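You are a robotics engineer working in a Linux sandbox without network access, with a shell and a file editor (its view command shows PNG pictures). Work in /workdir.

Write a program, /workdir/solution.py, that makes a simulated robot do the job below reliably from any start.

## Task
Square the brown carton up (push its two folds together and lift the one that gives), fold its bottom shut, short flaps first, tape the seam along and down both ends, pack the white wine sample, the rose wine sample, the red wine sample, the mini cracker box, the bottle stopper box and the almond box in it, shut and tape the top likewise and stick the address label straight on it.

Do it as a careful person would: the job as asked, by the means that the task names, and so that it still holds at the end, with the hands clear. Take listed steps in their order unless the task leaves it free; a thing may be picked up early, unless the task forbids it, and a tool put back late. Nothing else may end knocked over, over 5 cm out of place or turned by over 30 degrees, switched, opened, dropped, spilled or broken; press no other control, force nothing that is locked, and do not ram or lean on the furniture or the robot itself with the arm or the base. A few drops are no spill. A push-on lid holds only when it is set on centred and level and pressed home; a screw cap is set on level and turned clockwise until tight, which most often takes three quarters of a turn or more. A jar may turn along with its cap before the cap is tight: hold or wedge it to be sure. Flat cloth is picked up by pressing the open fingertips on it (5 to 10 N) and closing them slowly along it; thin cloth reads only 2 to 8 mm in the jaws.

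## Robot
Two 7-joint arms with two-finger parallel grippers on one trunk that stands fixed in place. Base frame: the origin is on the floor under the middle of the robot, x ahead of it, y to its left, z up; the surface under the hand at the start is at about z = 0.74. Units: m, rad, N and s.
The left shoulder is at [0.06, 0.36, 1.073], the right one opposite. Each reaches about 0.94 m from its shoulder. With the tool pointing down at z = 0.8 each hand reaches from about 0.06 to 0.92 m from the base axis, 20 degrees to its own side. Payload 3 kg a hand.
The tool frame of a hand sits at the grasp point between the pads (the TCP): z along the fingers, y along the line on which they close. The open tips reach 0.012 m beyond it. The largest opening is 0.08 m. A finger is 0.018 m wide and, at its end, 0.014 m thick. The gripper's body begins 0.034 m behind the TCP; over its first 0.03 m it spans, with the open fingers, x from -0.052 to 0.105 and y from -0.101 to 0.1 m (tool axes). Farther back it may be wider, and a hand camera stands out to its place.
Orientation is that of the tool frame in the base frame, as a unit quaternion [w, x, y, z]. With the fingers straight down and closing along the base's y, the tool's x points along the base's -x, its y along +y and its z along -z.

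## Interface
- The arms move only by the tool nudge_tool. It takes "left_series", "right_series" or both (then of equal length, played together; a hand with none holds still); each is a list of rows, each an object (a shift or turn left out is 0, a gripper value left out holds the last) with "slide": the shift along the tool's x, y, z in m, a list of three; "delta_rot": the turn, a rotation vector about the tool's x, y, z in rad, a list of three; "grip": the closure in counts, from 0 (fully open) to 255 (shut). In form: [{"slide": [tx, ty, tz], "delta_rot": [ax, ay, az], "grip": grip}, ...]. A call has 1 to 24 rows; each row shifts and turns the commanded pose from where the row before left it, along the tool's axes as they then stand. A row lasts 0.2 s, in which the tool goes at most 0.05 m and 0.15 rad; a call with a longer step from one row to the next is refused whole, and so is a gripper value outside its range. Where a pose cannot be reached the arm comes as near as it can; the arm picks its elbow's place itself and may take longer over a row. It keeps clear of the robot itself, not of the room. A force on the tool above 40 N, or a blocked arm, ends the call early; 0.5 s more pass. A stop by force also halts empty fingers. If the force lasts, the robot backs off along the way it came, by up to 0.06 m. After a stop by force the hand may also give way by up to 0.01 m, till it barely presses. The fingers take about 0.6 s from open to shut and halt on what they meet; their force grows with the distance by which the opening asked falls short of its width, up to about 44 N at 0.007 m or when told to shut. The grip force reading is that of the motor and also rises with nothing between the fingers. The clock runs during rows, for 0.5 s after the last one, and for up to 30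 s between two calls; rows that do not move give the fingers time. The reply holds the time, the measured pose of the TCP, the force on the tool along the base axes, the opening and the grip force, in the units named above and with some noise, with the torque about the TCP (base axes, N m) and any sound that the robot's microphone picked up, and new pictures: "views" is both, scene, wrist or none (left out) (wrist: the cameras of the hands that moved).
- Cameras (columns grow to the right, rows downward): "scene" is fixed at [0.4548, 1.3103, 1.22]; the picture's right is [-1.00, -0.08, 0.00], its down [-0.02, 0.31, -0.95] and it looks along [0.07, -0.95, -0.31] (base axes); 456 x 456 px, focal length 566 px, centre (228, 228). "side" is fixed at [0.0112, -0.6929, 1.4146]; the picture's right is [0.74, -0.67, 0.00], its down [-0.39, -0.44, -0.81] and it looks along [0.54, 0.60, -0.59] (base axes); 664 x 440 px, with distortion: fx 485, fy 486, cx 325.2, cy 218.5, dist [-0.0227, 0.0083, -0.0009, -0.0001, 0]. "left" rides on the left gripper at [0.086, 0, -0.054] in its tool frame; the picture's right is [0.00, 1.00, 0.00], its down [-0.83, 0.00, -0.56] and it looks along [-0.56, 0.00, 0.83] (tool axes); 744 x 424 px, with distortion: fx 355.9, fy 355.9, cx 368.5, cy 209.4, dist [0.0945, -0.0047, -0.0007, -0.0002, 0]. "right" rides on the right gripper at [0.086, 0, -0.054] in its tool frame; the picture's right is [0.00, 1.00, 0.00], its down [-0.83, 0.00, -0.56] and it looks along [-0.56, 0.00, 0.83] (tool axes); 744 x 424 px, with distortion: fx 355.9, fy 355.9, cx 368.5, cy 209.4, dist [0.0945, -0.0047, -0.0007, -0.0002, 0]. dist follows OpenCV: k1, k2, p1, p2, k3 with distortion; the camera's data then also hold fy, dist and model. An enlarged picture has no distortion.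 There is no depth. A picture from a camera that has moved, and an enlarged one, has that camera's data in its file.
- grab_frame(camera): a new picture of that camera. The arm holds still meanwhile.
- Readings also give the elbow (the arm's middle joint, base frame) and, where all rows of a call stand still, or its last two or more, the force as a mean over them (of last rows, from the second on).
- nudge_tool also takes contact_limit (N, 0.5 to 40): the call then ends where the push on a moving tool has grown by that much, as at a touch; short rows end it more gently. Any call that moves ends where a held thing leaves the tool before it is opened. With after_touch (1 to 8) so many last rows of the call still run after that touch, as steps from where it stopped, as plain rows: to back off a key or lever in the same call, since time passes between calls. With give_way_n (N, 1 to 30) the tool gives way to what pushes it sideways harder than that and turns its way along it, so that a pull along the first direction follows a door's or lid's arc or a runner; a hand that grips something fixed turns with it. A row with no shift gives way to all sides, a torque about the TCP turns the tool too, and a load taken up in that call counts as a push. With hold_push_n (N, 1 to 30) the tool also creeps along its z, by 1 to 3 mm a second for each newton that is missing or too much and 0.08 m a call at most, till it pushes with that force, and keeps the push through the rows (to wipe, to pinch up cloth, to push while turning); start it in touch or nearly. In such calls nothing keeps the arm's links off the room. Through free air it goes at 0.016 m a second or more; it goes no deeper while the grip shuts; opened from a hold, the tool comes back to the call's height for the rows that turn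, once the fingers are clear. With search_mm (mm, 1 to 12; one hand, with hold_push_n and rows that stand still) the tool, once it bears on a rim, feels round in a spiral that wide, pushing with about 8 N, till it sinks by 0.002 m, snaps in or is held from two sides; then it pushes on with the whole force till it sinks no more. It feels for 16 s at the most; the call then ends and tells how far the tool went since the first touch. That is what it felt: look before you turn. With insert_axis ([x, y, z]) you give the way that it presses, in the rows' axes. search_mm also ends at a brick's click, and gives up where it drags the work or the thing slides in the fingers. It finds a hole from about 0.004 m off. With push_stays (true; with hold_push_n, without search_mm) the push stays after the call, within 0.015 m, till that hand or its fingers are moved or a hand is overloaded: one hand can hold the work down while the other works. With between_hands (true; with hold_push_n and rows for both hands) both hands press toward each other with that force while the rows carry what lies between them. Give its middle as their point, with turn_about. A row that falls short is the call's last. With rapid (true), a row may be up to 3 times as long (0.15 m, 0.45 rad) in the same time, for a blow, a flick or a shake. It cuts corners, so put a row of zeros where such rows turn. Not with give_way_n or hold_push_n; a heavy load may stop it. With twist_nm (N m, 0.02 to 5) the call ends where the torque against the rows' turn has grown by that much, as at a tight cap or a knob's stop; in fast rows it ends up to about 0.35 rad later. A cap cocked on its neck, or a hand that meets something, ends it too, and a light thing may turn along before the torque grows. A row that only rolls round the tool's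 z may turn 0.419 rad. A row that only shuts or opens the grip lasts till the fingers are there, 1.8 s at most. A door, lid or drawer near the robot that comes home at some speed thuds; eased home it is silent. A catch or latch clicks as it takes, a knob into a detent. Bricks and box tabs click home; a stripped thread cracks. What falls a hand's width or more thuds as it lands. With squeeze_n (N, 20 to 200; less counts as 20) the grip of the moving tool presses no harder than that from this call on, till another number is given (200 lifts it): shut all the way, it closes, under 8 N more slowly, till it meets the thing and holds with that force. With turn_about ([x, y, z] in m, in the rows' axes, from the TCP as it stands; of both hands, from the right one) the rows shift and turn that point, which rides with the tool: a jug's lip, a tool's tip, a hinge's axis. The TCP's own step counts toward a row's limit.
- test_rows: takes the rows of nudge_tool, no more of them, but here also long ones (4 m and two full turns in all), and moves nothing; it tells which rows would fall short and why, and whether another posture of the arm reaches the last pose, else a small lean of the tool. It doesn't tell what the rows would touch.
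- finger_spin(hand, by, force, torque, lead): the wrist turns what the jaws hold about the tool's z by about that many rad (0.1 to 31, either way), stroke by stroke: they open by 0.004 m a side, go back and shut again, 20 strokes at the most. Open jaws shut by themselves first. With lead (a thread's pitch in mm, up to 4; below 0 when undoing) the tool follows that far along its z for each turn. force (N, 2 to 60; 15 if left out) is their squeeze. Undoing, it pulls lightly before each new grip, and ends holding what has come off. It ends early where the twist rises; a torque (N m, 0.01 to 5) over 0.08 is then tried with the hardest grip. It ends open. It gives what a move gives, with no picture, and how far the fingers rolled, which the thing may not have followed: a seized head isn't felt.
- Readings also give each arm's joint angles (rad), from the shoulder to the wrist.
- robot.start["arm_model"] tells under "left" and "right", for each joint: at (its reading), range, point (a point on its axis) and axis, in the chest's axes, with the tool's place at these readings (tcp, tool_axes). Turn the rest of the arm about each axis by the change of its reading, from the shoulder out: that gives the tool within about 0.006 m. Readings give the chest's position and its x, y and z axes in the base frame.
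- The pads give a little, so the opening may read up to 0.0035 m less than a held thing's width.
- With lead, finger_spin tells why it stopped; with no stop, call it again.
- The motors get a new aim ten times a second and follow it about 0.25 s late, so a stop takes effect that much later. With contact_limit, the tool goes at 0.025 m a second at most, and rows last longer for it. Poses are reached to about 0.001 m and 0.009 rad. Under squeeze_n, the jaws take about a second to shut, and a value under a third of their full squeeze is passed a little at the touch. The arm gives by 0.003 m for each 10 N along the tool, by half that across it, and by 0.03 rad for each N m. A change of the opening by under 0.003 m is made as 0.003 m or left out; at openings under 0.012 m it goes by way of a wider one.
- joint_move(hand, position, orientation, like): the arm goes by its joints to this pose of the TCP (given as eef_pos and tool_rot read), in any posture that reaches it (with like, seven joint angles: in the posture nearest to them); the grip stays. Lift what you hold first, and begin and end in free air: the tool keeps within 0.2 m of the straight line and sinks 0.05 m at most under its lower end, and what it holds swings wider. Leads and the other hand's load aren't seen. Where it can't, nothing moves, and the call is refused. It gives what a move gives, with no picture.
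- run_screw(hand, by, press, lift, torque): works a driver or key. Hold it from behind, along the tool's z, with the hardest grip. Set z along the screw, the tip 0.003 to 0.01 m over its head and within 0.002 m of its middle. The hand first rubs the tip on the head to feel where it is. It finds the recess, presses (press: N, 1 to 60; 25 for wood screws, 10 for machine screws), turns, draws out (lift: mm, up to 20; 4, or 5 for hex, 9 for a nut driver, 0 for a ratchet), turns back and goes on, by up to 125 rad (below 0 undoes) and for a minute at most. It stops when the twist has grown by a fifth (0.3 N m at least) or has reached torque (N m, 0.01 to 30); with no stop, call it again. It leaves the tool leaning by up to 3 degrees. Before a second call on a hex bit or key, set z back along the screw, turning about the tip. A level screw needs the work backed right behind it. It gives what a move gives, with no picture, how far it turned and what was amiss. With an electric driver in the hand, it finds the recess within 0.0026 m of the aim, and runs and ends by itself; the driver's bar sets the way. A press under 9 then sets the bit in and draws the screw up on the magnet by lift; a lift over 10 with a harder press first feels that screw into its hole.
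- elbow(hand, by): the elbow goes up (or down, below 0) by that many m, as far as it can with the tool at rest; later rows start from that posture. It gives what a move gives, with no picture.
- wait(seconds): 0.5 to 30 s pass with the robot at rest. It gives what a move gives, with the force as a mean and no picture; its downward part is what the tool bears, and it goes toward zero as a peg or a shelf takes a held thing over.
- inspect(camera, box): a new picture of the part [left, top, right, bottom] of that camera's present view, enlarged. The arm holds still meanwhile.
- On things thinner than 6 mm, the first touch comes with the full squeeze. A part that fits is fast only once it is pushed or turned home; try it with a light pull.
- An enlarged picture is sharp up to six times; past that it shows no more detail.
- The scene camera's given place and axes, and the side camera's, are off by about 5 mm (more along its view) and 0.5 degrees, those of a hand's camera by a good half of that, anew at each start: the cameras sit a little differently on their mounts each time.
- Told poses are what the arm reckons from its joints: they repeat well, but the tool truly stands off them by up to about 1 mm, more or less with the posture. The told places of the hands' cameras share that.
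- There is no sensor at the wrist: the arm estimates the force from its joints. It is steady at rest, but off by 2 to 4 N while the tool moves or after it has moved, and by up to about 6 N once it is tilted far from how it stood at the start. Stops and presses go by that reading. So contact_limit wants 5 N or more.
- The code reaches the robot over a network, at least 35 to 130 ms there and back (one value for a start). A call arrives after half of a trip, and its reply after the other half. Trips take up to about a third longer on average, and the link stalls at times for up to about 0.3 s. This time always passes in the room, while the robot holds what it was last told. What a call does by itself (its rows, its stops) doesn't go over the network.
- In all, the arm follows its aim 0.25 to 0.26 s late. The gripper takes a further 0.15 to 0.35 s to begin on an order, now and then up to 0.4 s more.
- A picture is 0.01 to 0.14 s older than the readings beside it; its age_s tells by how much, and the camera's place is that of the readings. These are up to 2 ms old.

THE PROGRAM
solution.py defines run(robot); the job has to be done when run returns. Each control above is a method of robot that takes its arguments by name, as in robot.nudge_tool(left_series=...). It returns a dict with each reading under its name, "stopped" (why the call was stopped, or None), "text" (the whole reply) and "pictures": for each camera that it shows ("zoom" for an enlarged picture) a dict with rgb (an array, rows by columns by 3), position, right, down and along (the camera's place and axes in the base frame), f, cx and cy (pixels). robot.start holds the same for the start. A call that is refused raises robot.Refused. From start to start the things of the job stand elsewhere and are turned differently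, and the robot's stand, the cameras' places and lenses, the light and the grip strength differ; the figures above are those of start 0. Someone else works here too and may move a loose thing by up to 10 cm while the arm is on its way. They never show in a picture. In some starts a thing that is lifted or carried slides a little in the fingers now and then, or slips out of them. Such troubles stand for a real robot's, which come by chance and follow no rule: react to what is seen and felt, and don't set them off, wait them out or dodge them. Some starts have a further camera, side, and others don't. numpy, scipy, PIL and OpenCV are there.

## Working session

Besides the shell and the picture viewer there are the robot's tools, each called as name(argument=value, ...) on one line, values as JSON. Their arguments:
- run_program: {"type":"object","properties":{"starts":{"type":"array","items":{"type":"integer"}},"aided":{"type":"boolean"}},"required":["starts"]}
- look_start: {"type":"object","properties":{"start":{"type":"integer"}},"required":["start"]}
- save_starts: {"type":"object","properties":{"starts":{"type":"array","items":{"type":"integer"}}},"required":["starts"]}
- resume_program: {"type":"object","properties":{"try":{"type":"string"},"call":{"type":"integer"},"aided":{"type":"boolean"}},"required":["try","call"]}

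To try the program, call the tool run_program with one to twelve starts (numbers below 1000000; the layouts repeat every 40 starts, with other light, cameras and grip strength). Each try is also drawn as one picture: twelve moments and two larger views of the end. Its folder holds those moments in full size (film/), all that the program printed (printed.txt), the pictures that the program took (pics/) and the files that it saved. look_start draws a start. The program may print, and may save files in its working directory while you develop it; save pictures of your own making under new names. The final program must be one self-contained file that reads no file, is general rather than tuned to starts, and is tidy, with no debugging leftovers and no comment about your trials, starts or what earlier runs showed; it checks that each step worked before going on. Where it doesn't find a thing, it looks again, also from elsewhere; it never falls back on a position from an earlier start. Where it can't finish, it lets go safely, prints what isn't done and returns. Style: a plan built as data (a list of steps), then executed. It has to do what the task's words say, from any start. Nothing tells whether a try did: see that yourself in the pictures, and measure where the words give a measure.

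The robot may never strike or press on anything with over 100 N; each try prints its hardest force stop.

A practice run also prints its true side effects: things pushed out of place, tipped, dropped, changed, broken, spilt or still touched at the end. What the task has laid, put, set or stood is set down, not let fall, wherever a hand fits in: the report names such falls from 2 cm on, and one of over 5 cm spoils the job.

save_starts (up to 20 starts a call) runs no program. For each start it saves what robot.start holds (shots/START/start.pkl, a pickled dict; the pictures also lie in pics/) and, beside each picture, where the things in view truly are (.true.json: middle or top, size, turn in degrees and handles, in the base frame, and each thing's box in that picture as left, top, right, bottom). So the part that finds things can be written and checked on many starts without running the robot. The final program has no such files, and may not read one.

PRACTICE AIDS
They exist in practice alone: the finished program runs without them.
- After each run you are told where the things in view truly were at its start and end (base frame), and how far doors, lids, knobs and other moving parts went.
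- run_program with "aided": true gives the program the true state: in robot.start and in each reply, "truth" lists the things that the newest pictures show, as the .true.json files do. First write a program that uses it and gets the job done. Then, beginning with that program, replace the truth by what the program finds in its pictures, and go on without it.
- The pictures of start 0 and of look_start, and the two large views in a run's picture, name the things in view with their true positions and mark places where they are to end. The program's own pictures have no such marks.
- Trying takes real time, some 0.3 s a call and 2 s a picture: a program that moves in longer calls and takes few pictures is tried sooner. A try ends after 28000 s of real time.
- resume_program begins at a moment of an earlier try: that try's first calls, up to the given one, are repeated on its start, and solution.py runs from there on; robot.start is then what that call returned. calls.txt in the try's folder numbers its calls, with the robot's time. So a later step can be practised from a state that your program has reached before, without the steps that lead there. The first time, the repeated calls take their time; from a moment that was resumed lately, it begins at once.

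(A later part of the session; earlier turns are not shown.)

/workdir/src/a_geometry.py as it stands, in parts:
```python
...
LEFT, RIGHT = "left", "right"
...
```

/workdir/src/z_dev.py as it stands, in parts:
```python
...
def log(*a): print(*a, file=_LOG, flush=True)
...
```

```bash
cd /workdir
cat > tools/l.sh <<'E'
#!/bin/sh
# l.sh RUN_START t0 t1 [hand-regex]: all log lines between two robot times
d=$(ls -d /workdir/runs/$(printf %03d ${1%_*})_start${1#*_}); awk -v a=$2 -v b=$3 '{t=substr($0,2)+0; if ($0 ~ /^[ .][0-9]/) on=(t>=a && t<=b); if (on) print}' $d/log.txt | grep -vE "${4:-^$}" | sed -E 's/; the comma.*//; s/the held thing left the tool/LEFT/; s/the force on the tool//; s/ +/ /g; s/\[ /[/g' | cut -c1-${W:-140}
E
chmod +x tools/l.sh
for s in 27:2 14:1 3:1 9:4; do echo "== $s"; grep -B7 TROUBLE runs/072_start${s%:*}/log.txt | awk -v n=${s#*:} 'BEGIN{k=1} {if(k==n) print} /TROUBLE/{k++}' | grep -v find | sed -E 's/; the comma.*//; s/ +/ /g; s/\[ /[/g' | cut -c1-125; done; grep -h inbox runs/072_start*/log.txt | awk '{printf "%s:%s ", substr($2,1,3), $NF}'
```

```text
== 27:2
--
 handle -16.3 [-0.5 0.6 0.5 -0.3 -0.4] 0.67 [-1. -0. -0.]
 522.4 l [0.585 0.187 0.944] e [1 0 5] 0.00 F [-1 1 12] w0.080 heard: rip
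 522.4 r [0.336 0.161 1.018] e [-1 1 5] 0.07 F [0 0 9] w0.028 [-0.31 0.33 1.29 2.45 2.65 0.9 -1.05] heard: rip
 523.2 l [0.585 0.187 0.944] e [1 0 5] 0.00 F [-1 1 11] w0.080 
 523.2 r [0.336 0.161 1.015] e [-1 1 6] 0.07 F [0 0 9] w0.028 [-0.3 0.34 1.27 2.45 2.65 0.91 -1.06] 
 525.6 l [0.585 0.187 0.944] e [1 0 5] 0.00 F [-2 2 11] w0.080 heard: rip
 525.6 r [0.378 0.153 1.05 ] e [-2 2 8] 0.09 F [-2 -1 15] w0.030 [-0.49 0.4 1.42 2.37 2.53 0.78 -0.7 ] heard: rip
TROUBLE the right hand fell short by 0.009 m and 0.09 rad @tape_seam:1622 draw_tape:1603 move:317 follow:294
== 14:1
 891.7 l [0.568 0.242 0.857] e [1 -1 6] 0.00 F [2 2 16] w0.079 
.891.7 r [0.545 0.07 0.997] e [0 0 0] 0.00 F [3 1 -2] w0.022 
 handle -14.5 [-3.5 1.6 1.3 0. -0.1] 0.95 [0. -1. 2.]
 896.2 l [0.568 0.242 0.857] e [1 -1 6] 0.00 F [1 0 16] w0.079 
 896.2 r [0.749 0.216 0.975] e [0 -1 1] 0.03 F [6 1 -3] w0.022 
 899.3 l [0.568 0.242 0.857] e [1 -1 6] 0.00 F [1 0 16] w0.079 heard: rip
 899.3 r [0.774 0.213 1.009] e [22 -3 -16] 0.01 F [8 0 -1] w0.022 heard: rip
TROUBLE the right hand fell short by 0.027 m and 0.01 rad @tape_seam:1622 draw_tape:1593 move:317 follow:294
== 3:1
 106.3 r [0.595 -0.097 0.758] e [1 -8 -1] 0.00 F [1 -14 -1] w0.048 
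 107.3 l [0.52 0.326 0.753] e [-1 7 0] 0.01 F [-2 16 2] w0.048 
 107.3 r [0.596 -0.095 0.759] e [2 -9 -1] 0.01 F [2 -18 0] w0.048 
 109.7 l [0.52 0.325 0.753] e [-1 6 0] 0.01 F [-2 14 2] w0.048 
 109.7 r [0.593 -0.075 0.834] e [2 -5 0] 0.01 F [0 -11 4] w0.048 
 112.7 l [0.521 0.322 0.756] e [0 5 -23] 0.17 F [0 2 0] w0.048 [-0.1 0.46 0.19 2.48 0.48 0.18 -1.78] row 13 (left hand): the 
 112.7 r [0.582 -0.015 0.901] e [15 -81 -10] 0.17 F [2 -1 0] w0.048 [0.54 0.64 0.23 1.62 -0.66 1.35 -0.7 ] row 13 (left hand)
TROUBLE stopped in row 13 (left hand): the force on the tool passed its limit at 40 N (the readings are from after the @squar
== 9:4
--
 858.8 l [0.369 0.396 1.059] jm [0.93 -1.2 -0.86 2.71 -0.79 1.5 -0.18] 
.860.0 l [0.369 0.396 0.934] e [0 0 0] 0.00 F [-1 0 -1] w0.058 
.863.0 l [0.368 0.396 0.823] e [-1 0 0] 0.01 F [-2 0 -3] w0.058 
 CMP white wine sample [0.363 0.399] 135 err [-1 -2] -0.2 
 865.2 l [0.366 0.395 0.816] e [-1 -1 13] 0.01 F [-1 1 -2] w0.058 row 3 (left hand): the arm was blocked (arm near the robot'
TROUBLE stopped in row 3 (left hand): the arm was blocked (arm near the robot's body)
whi:1.01 ros:0.44 red:0.90 min:0.39 bot:3.49 alm:1.06 whi:1.04 ros:0.36 red:0.94 min:0.00 min:0.30 bot:3.30 alm:1.04 whi:0.96 ros:0.48 red:0.92 min:0.00 min:0.29 bot:4.16 alm:1.03 whi:0.90 ros:0.24 red:0.93 min:0.30 bot:3.97 alm:0.97 whi:1.02 ros:0.30 red:0.79 min:0.41 
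```

```bash
cd /workdir
f(){ sed -E 's/; the comma.*//; s/ +/ /g; s/\[ /[/g' | cut -c1-125; }
for s in 15 25; do grep -E 'CMP mini|frail' runs/072_start$s/log.txt | tail -5 | f; done; sed -n '/== pack3/,/TROUBLE/p' runs/072_start15/log.txt | sed -n '/frail/,$p' | grep ' l \[' | head -4 | f; echo; grep -E 'CMP tape gun|== |TROUB' runs/072_start9/log.txt | sed -n '/== tape/,$p' | cut -c1-60 | f | tr '\n' ';'; echo; tools/l.sh 72_14 870 975 | grep ' l .* jm' | sed -n '1p;$p'; tools/l.sh 72_3 85 106 | grep ' jm'
```

```text
 frail 0.0408 4.7
 CMP mini cracker box [0.691 0.55 ] 90 err [0 -1] 0.2 
 frail 0.0415 2.0
 CMP mini cracker box [0.691 0.55 ] 91 err [0 -1] 0.5 
 frail 0.0415 1.8
 CMP mini cracker box [0.688 0.285] 108 err [0 -1] 0.3 
 frail 0.0417 1.7
 CMP mini cracker box [0.688 0.28 ] 111 err [-1 -2] -0.5 
 frail 0.0417 1.9
.716.0 l [0.642 0.358 0.918] e [0 1 0] 0.00 F [1 2 1] w0.041 
.720.7 l [0.589 0.145 0.989] e [0 0 -1] 0.01 F [4 1 1] w0.041 
.723.3 l [0.588 0.144 0.879] e [0 -1 -1] 0.01 F [1 0 1] w0.041 
.728.3 l [0.563 0.145 0.803] e [0 0 1] 0.00 F [2 0 2] w0.041 

== tape 315 00:49; CMP tape gun [0.635 -0.172] 6 err [2 1] 0.4 ;TROUBLE stopped in row 6 (right hand): the held thing left t; CMP tape gun [0.651 -0.175] 18 err [315 -332] 17.0 til; CMP tape gun [0.652 -0.173] 18 err [2 2] 0.1 ;TROUBLE stopped in row 19 (right hand): the held thing left ; CMP tape gun [0.582 -0.064] -0 err [-68 111] -18.1 ; CMP tape gun [0.583 -0.062] -0 err [2 2] -0.0 ; CMP tape gun [0.635 -0.173] 6 err [3 2] -0.0 ;TROUBLE stopped in row 14 (right hand): the held thing left ;== gun 795 01:05;== flip 795 01:05;== pack0 852 01:06;TROUBLE stopped in row 3 (left hand): the arm was blocked (a;== pack1 925 01:08;== pack2 978 01:09;TROUBLE stopped in row 6 (left hand): the held thing left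 th;== pack3 1073 01:11;== pack4 1126 01:12;TROUBLE stopped in row 12 (right hand): the force on the too;
 878.3 l [0.575 0.362 0.981] jm [-1.5 0.58 1.57 2.25 -0.7 1.01 0.42] 
 958.5 l [0.571 0.363 0.982] jm [-0.08 0.01 0.07 2.31 -0. 0.83 -0.07] 
 87.7 l [0.582 0.383 1.12 ] jm [0.04 -0.09 -0.16 2.05 0.26 1.23 -1.79] 
 89.8 r [0.582 -0.156 1.119] jm [0.2 -0.04 0.1 2.01 0.28 1.1 -1.4 ] 
 94.1 r [0.599 -0.12 1.034] jm [0.02 0.19 0.44 1.94 -0.19 1.06 -1.2 ] 
 95.5 l [0.521 0.316 1.034] jm [0.09 -0.22 -0.03 2.43 0.16 0.91 -1.43] 
```

```bash
cd /workdir && wc src/*.py
```

```text
   120    423   3330 src/a_geometry.py
    85    607   4744 src/b_arm.py
   153    734   6684 src/c_rig.py
   228   1318   9741 src/d_things.py
   178   1205   9504 src/e_views.py
   245   1610  13424 src/f_eyes.py
   166    945   7849 src/g_carry.py
   183   1140   8991 src/h_square.py
   102    578   4604 src/i_flaps.py
   166    993   7948 src/j_tape.py
   147    702   6576 src/k_pack.py
   113    519   4419 src/l_label.py
   130    837   7194 src/m_layout.py
    95    400   3506 src/x_plan.py
    10     38    315 src/y_run.py
   111   1051   7867 src/z_dev.py
  2232  13100 106696 total
```

```bash
cd /workdir && cat src/a_geometry.py src/b_arm.py src/c_rig.py
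```

```text
"""Square up a flat carton, tape its bottom, pack six things, tape its top and label it."""
import math
from contextlib import suppress
from dataclasses import dataclass, field, replace
from functools import cache

import cv2
import numpy as np
from scipy.ndimage import correlate1d, minimum_filter1d
from scipy.optimize import least_squares
from scipy.spatial.transform import Rotation

LEFT, RIGHT = "left", "right"
HANDS = (LEFT, RIGHT)
OTHER = {LEFT: RIGHT, RIGHT: LEFT}
SIDE = {LEFT: 1.0, RIGHT: -1.0}
AHEAD, ACROSS, UP = np.eye(3)
SHOULDER = {hand: np.array([0.06, 0.36 * SIDE[hand], 0]) for hand in HANDS}
TABLE = 0.74


class Trouble(Exception):
    """A step did not do what it should."""


class Unseen(Trouble):
    """A thing was not found from anywhere."""


# ---------------------------------------------------------------- geometry
# Angles are in degrees unless a name says otherwise. A pose is (position, rotation matrix).

def vec(*values):
    return np.array(values, float)


def unit(v):
    return v / (np.linalg.norm(v, axis=-1, keepdims=True) + 1e-12)


def sin(degrees):
    return math.sin(math.radians(degrees))


def cos(degrees):
    return math.cos(math.radians(degrees))


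def heading(degrees):
    return vec(cos(degrees), sin(degrees), 0)


def bearing(v):
    return math.degrees(math.atan2(v[1], v[0]))


def wrap(degrees, period=360):
    return (degrees + period / 2) % period - period / 2


def at_height(p, z):
    return vec(p[0], p[1], z)


def turn(axis, degrees):
    return Rotation.from_rotvec(unit(axis) * math.radians(degrees)).as_matrix()


def from_rotvec(v):
    return Rotation.from_rotvec(v).as_matrix()


def to_rotvec(matrix):
    return Rotation.from_matrix(matrix).as_rotvec()


def aimed(fingers, camera):
    """The tool's rotation with the fingers along one direction and the camera toward another."""
    z = unit(fingers)
    x = unit(camera - z * (camera @ z))
    return np.column_stack([x, np.cross(z, x), z])


def leaning(toward, degrees, camera):
    """The tool pointing down, its wrist leaning toward a level direction."""
    return aimed(-UP * cos(degrees) - toward * sin(degrees), camera)


def moved(pose, shift):
    return pose[0] + shift, pose[1]


def between(a, b, share):
    return a[0] + (b[0] - a[0]) * share, a[1] @ from_rotvec(to_rotvec(a[1].T @ b[1]) * share)


def apart(a, b):
    """The distance (m) and the angle (rad) between two poses."""
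    return np.linalg.norm(a[0] - b[0]), np.linalg.norm(to_rotvec(a[1].T @ b[1]))


def span(first, last, step):
    """Values after the first up to the last, at most a step apart."""
    return np.linspace(first, last, max(1, math.ceil(abs(last - first) / step - 1e-9)) + 1)[1:]


def in_steps(poses, pace, swing):
    """The poses after the first on a way, at most a pace (m) and a swing (rad) apart."""
    return [between(a, b, share) for a, b in zip(poses, poses[1:]) for distance, angle in [apart(a, b)]
            for share in span(0, 1, 1 / max(1, distance / pace, angle / swing))]


def stretch(hand, p):
    """How far a point lies from a shoulder, seen from above."""
    return math.dist(p[:2], SHOULDER[hand][:2])


def grid(*lines):
    """All combinations of some lists of values, one in each row."""
    return np.stack(np.meshgrid(*lines), -1).reshape(-1, len(lines)).astype(float)

# ---------------------------------------------------------------- arm kinematics

class Arm:
    """The kinematics of one arm, worked out for many postures at once."""

    def __init__(self, start, hand):
        model = start["arm_model"][hand]
        origin, axes = np.array(start["chest position"]), np.array(start["chest axes"]).T
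        self.side = SIDE[hand]
        self.zero = np.array(model["at"])
        self.low, self.high = np.array(model["range"]).T
        self.low[3] = 0.55  # the elbow is never quite stretched
        self.points = np.array(model["point"]) @ axes.T + origin
        self.axes = np.array([unit(axes @ axis) for axis in model["axis"]])
        self.tcp = axes @ model["tcp"] + origin
        self.tool = axes @ np.array(model["tool_axes"]).T
        self.cross = np.array([np.cross(axis, -np.eye(3)) for axis in self.axes])
        low = vec(-1.6, -1.2, -1.8, 0.6, -2.4, 0.2, self.low[6])
        high = vec(1.6, 1.4, 1.8, 2.8, 2.4, 2.6, self.high[6])
        self.seeds = np.random.default_rng(0).uniform(low, high, (120, 7))

    def chain(self, q):
        """The tool's positions and rotations, and each joint's point and axis."""
        rotation, offset = np.tile(np.eye(3), (len(q), 1, 1)), np.zeros((len(q), 3))
        points, axes = [], []
        for i, k in enumerate(self.cross):
            point = rotation @ self.points[i] + offset
            points.append(point)
            axes.append(rotation @ self.axes[i])
            angle = (q[:, i] - self.zero[i])[:, None, None]
            rotation = rotation @ (np.eye(3) + np.sin(angle) * k + (1 - np.cos(angle)) * (k @ k))
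            offset = point - rotation @ self.points[i]
        return rotation @ self.tcp + offset, rotation @ self.tool, np.stack(points, 1), np.stack(axes, 1)

    def play(self, q):
        return np.minimum(q - self.low, self.high - q)

    def solve(self, q, pose, rounds):
        """Postures near q that reach the pose, easing off the joint limits, and what each misses it by."""
        for _ in range(rounds):
            p, rotation, points, axes = self.chain(q)
            error = np.hstack([pose[0] - p, 0.3 * to_rotvec(pose[1] @ rotation.transpose(0, 2, 1))])
            jacobian = np.concatenate([np.cross(axes, p[:, None] - points), 0.3 * axes], 2)
            damping = 1e-4 + 0.3 * (error ** 2).sum(1)
            square = jacobian.transpose(0, 2, 1) @ jacobian + damping[:, None, None] * np.eye(6)
            ease = 0.2 * np.sign(self.low + self.high - 2 * q) * np.maximum(0, 0.4 - self.play(q))
            rest = error - np.einsum("nji,nj->ni", jacobian, ease)
            step = ease + (jacobian @ np.linalg.solve(square, rest[..., None]))[..., 0]
            q = np.clip(q + step, self.low, self.high)
        return q, np.linalg.norm(error, axis=1)

    def balls(self, q):
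        """The middles of balls that fill the forearm from the elbow on, the wrist's housing and the hand."""
        p, rotation, points, axes = self.chain(q)
        elbow, wrist = points[:, 3], points[:, 5]
        forearm = [elbow + (wrist - elbow) * share for share in np.linspace(0, 1, 6)]
        hand = [p - rotation[:, :, 2] * back for back in (0.24, 0.17, 0.1)]
        return np.stack(forearm + [wrist + 0.085 * axes[:, 5]] + hand, 1)

    def comfort(self, q, miss, others):
        """Above zero for postures that reach with play at the joints and keep off the table and the other arm."""
        balls = self.balls(q)[:, :7]
        elbow = balls[:, 0]
        cramped = (np.maximum(0, 1.05 - elbow[:, 2]) * 4 + np.maximum(0, 0.16 - self.side * elbow[:, 1]) * 3
                   + np.maximum(0, -0.12 - elbow[:, 0]) * 3 + np.maximum(0, TABLE + 0.125 - balls[..., 2].min(1)) * 6)
        if others is not None:
            cramped += np.maximum(0, 0.19 - np.linalg.norm(balls[:, :6, None] - others, axis=3).min((1, 2))) * 6
        return np.minimum(self.play(q).min(1), 0.45) - cramped - 100 * np.maximum(0, miss - 0.001)

    def plan(self, way, now=None, others=None):
        """The best posture in which to begin a way of poses, and its least comfort along the way."""
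        q, miss = self.solve(self.seeds if now is None else np.vstack([now, self.seeds]), way[0], 30)
        score = self.comfort(q, miss, others)
        kept = np.argsort(-score)[:40]
        first, q, score = q[kept], q[kept], score[kept]
        for pose in in_steps(way, 0.08, 0.3):
            q, miss = self.solve(q, pose, 5)
            score = np.minimum(score, self.comfort(q, miss, others))
        effort = 0.02 * np.abs(first[:, [0, 2, 4]]).sum(1)
        if now is not None:
            effort += 0.02 * np.abs(first - now).sum(1)
        best = np.argmax(score - effort)
        return first[best], score[best]


# ---------------------------------------------------------------- moving the robot

TIP = 0.012
OPEN = 0.08
FREE = 1.06
REST = {hand: (vec(0.42, 0.46 * SIDE[hand], 1.14), aimed(-UP, -AHEAD)) for hand in HANDS}


def rising(hand, pose, z):
    """Two poses that lead up to a height: straight up, and then a little nearer if the arm is far out."""
    nearer = unit(at_height(SHOULDER[hand] - pose[0], 0)) * np.interp(stretch(hand, pose[0]), [0.7, 0.78], [0, 0.05])
    return [moved(pose, 0.56 * (z - pose[0][2]) * UP), moved(pose, (z - pose[0][2]) * UP + nearer)]


class Rig:
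    """The robot's controls, with poses in the base frame."""

    def __init__(self, robot):
        self.robot = robot
        self.reading = robot.start
        self.arms = {hand: Arm(robot.start, hand) for hand in HANDS}
        self.aim = {hand: self.pose(hand) for hand in HANDS}

    def pose(self, hand):
        w, x, y, z = self.reading[hand + "_tool_rot"]
        return np.array(self.reading[hand + "_eef_pos"]), Rotation.from_quat([x, y, z, w]).as_matrix()

    def force(self, hand):
        return np.array(self.reading[hand + "_contact_force"])

    def width(self, hand):
        return self.reading[hand + "_grip_width"]

    def holds(self, hand):
        return self.reading[hand + "_gripper_force"] > 0.9 and self.width(hand) > 0.012

    def joints(self, hand):
        return np.array(self.reading[hand + "_joint angles"])

    def call(self, control, **arguments):
        self.reading = getattr(self.robot, control)(**arguments)
        if self.reading["stopped"]:
            self.aim = {hand: self.pose(hand) for hand in HANDS}
        return self.reading["stopped"]

    def wait(self, seconds):
        self.call("wait", seconds=seconds)

    def grip(self, openings, squeeze=None):
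        """Opens or shuts hands, given as {hand: opening}; a squeeze holds until the next one is given."""
        rows = {hand + "_series": [{"grip": round(255 * (1 - opening / OPEN))}] for hand, opening in openings.items()}
        self.call("nudge_tool", **rows, **({"squeeze_n": squeeze} if squeeze else {}))

    def stations(self, ways, pace, swing):
        """The ways cut into rows, each a {hand: pose}."""
        rows, here = [], {hand: self.aim[hand] for hand in ways}
        for poses in zip(*ways.values()):
            there = dict(zip(ways, poses))
            steps = [apart(here[hand], there[hand]) for hand in ways]
            count = max(1, *(max(distance / pace, angle / swing) for distance, angle in steps))
            rows += [{hand: between(here[hand], there[hand], share) for hand in ways}
                     for share in span(0, 1, 1 / count)]
            here = there
        return rows

    def follow(self, ways, pace=0.045, swing=0.14, gently=False, pressing=False, touch=None, **options):
        """Takes the hands along {hand: poses} together. With touch (N), tells whether they met something."""
        if touch:
            options["contact_limit"] = touch
        rows = self.stations(ways, pace, swing)
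        size = 20 if gently else 24
        for first in range(0, len(rows), size):
            part = rows[first:first + size]
            if gently:
                part = self.eased(part)
            series = {hand + "_series": self.series(hand, [row[hand] for row in part]) for hand in ways}
            stopped = self.call("nudge_tool", **series, **options)
            if stopped and touch and "as much as was asked" in stopped:
                return True
            if stopped:
                raise Trouble(stopped)
            for hand in ways:
                distance, angle = apart(self.pose(hand), self.aim[hand])
                short = distance > 0.016 or angle > 0.07
                if short or not (pressing or touch):
                    self.aim[hand] = self.pose(hand)
                if short:
                    raise Trouble(f"the {hand} hand fell short by {distance:.3f} m and {angle:.2f} rad")
        return False

    def eased(self, rows):
        """The rows with the first and the last cut up, for a soft start and stop."""
        def part(a, b, share):
            return {hand: between(a[hand], b[hand], share) for hand in b}

        if len(rows) == 1:
            rows = [part(self.aim, rows[0], 0.5), rows[0]]
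        return ([part(self.aim, rows[0], share) for share in (0.15, 0.5)] + rows[:-1]
                + [part(rows[-2], rows[-1], share) for share in (0.5, 0.85)] + rows[-1:])

    def series(self, hand, poses):
        rows = []
        for p, rotation in poses:
            p0, rotation0 = self.aim[hand]
            rows.append({"slide": (rotation0.T @ (p - p0)).tolist(),
                         "delta_rot": to_rotvec(rotation0.T @ rotation).tolist()})
            self.aim[hand] = p, rotation
        return rows

    def move(self, hand, *poses, **options):
        return self.follow({hand: poses}, **options)

    def shift(self, hand, *shifts, **options):
        """Moves a hand by one shift after another."""
        return self.move(hand, *(moved(self.aim[hand], shift) for shift in np.cumsum(shifts, 0)), **options)

    def rise(self, hand, z):
        """Lifts a hand to a height, if it is lower."""
        if self.aim[hand][0][2] < z - 0.005:
            self.move(hand, *rising(hand, self.aim[hand], z))

    def swing(self, hand, pose, *then):
        """Goes through free air by the joints, into a posture that suits the poses that come next."""
        if not self.swung(hand, [pose, *then]):
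            self.swung(hand, [REST[hand]])
            if not self.swung(hand, [pose, *then]):
                self.move(hand, pose)

    def swung(self, hand, way):
        other = self.arms[OTHER[hand]].balls(self.joints(OTHER[hand])[None])[0]
        posture, comfort = self.arms[hand].plan(way, self.joints(hand), other)
        if comfort < 0.15: log('  COMFORT', hand, '%.2f' % comfort)  # dev
        x, y, z, w = Rotation.from_matrix(way[0][1]).as_quat().tolist()
        try:
            stopped = self.call("joint_move", hand=hand, position=way[0][0].tolist(), orientation=[w, x, y, z],
                                like=posture.tolist())
        except self.robot.Refused:
            log('  REFUSED', hand, way[0][0], sys.exc_info()[1])  # dev
            return False
        self.aim[hand] = self.pose(hand)
        if stopped:
            raise Trouble(stopped)
        return True

    def rest(self, *hands):
        for hand in hands:
            if sum(apart(self.aim[hand], REST[hand])) > 0.03:
                self.rise(hand, FREE)
                self.swing(hand, REST[hand])

    def comfort(self, hand, way):
        return self.arms[hand].plan(way)[1]
```

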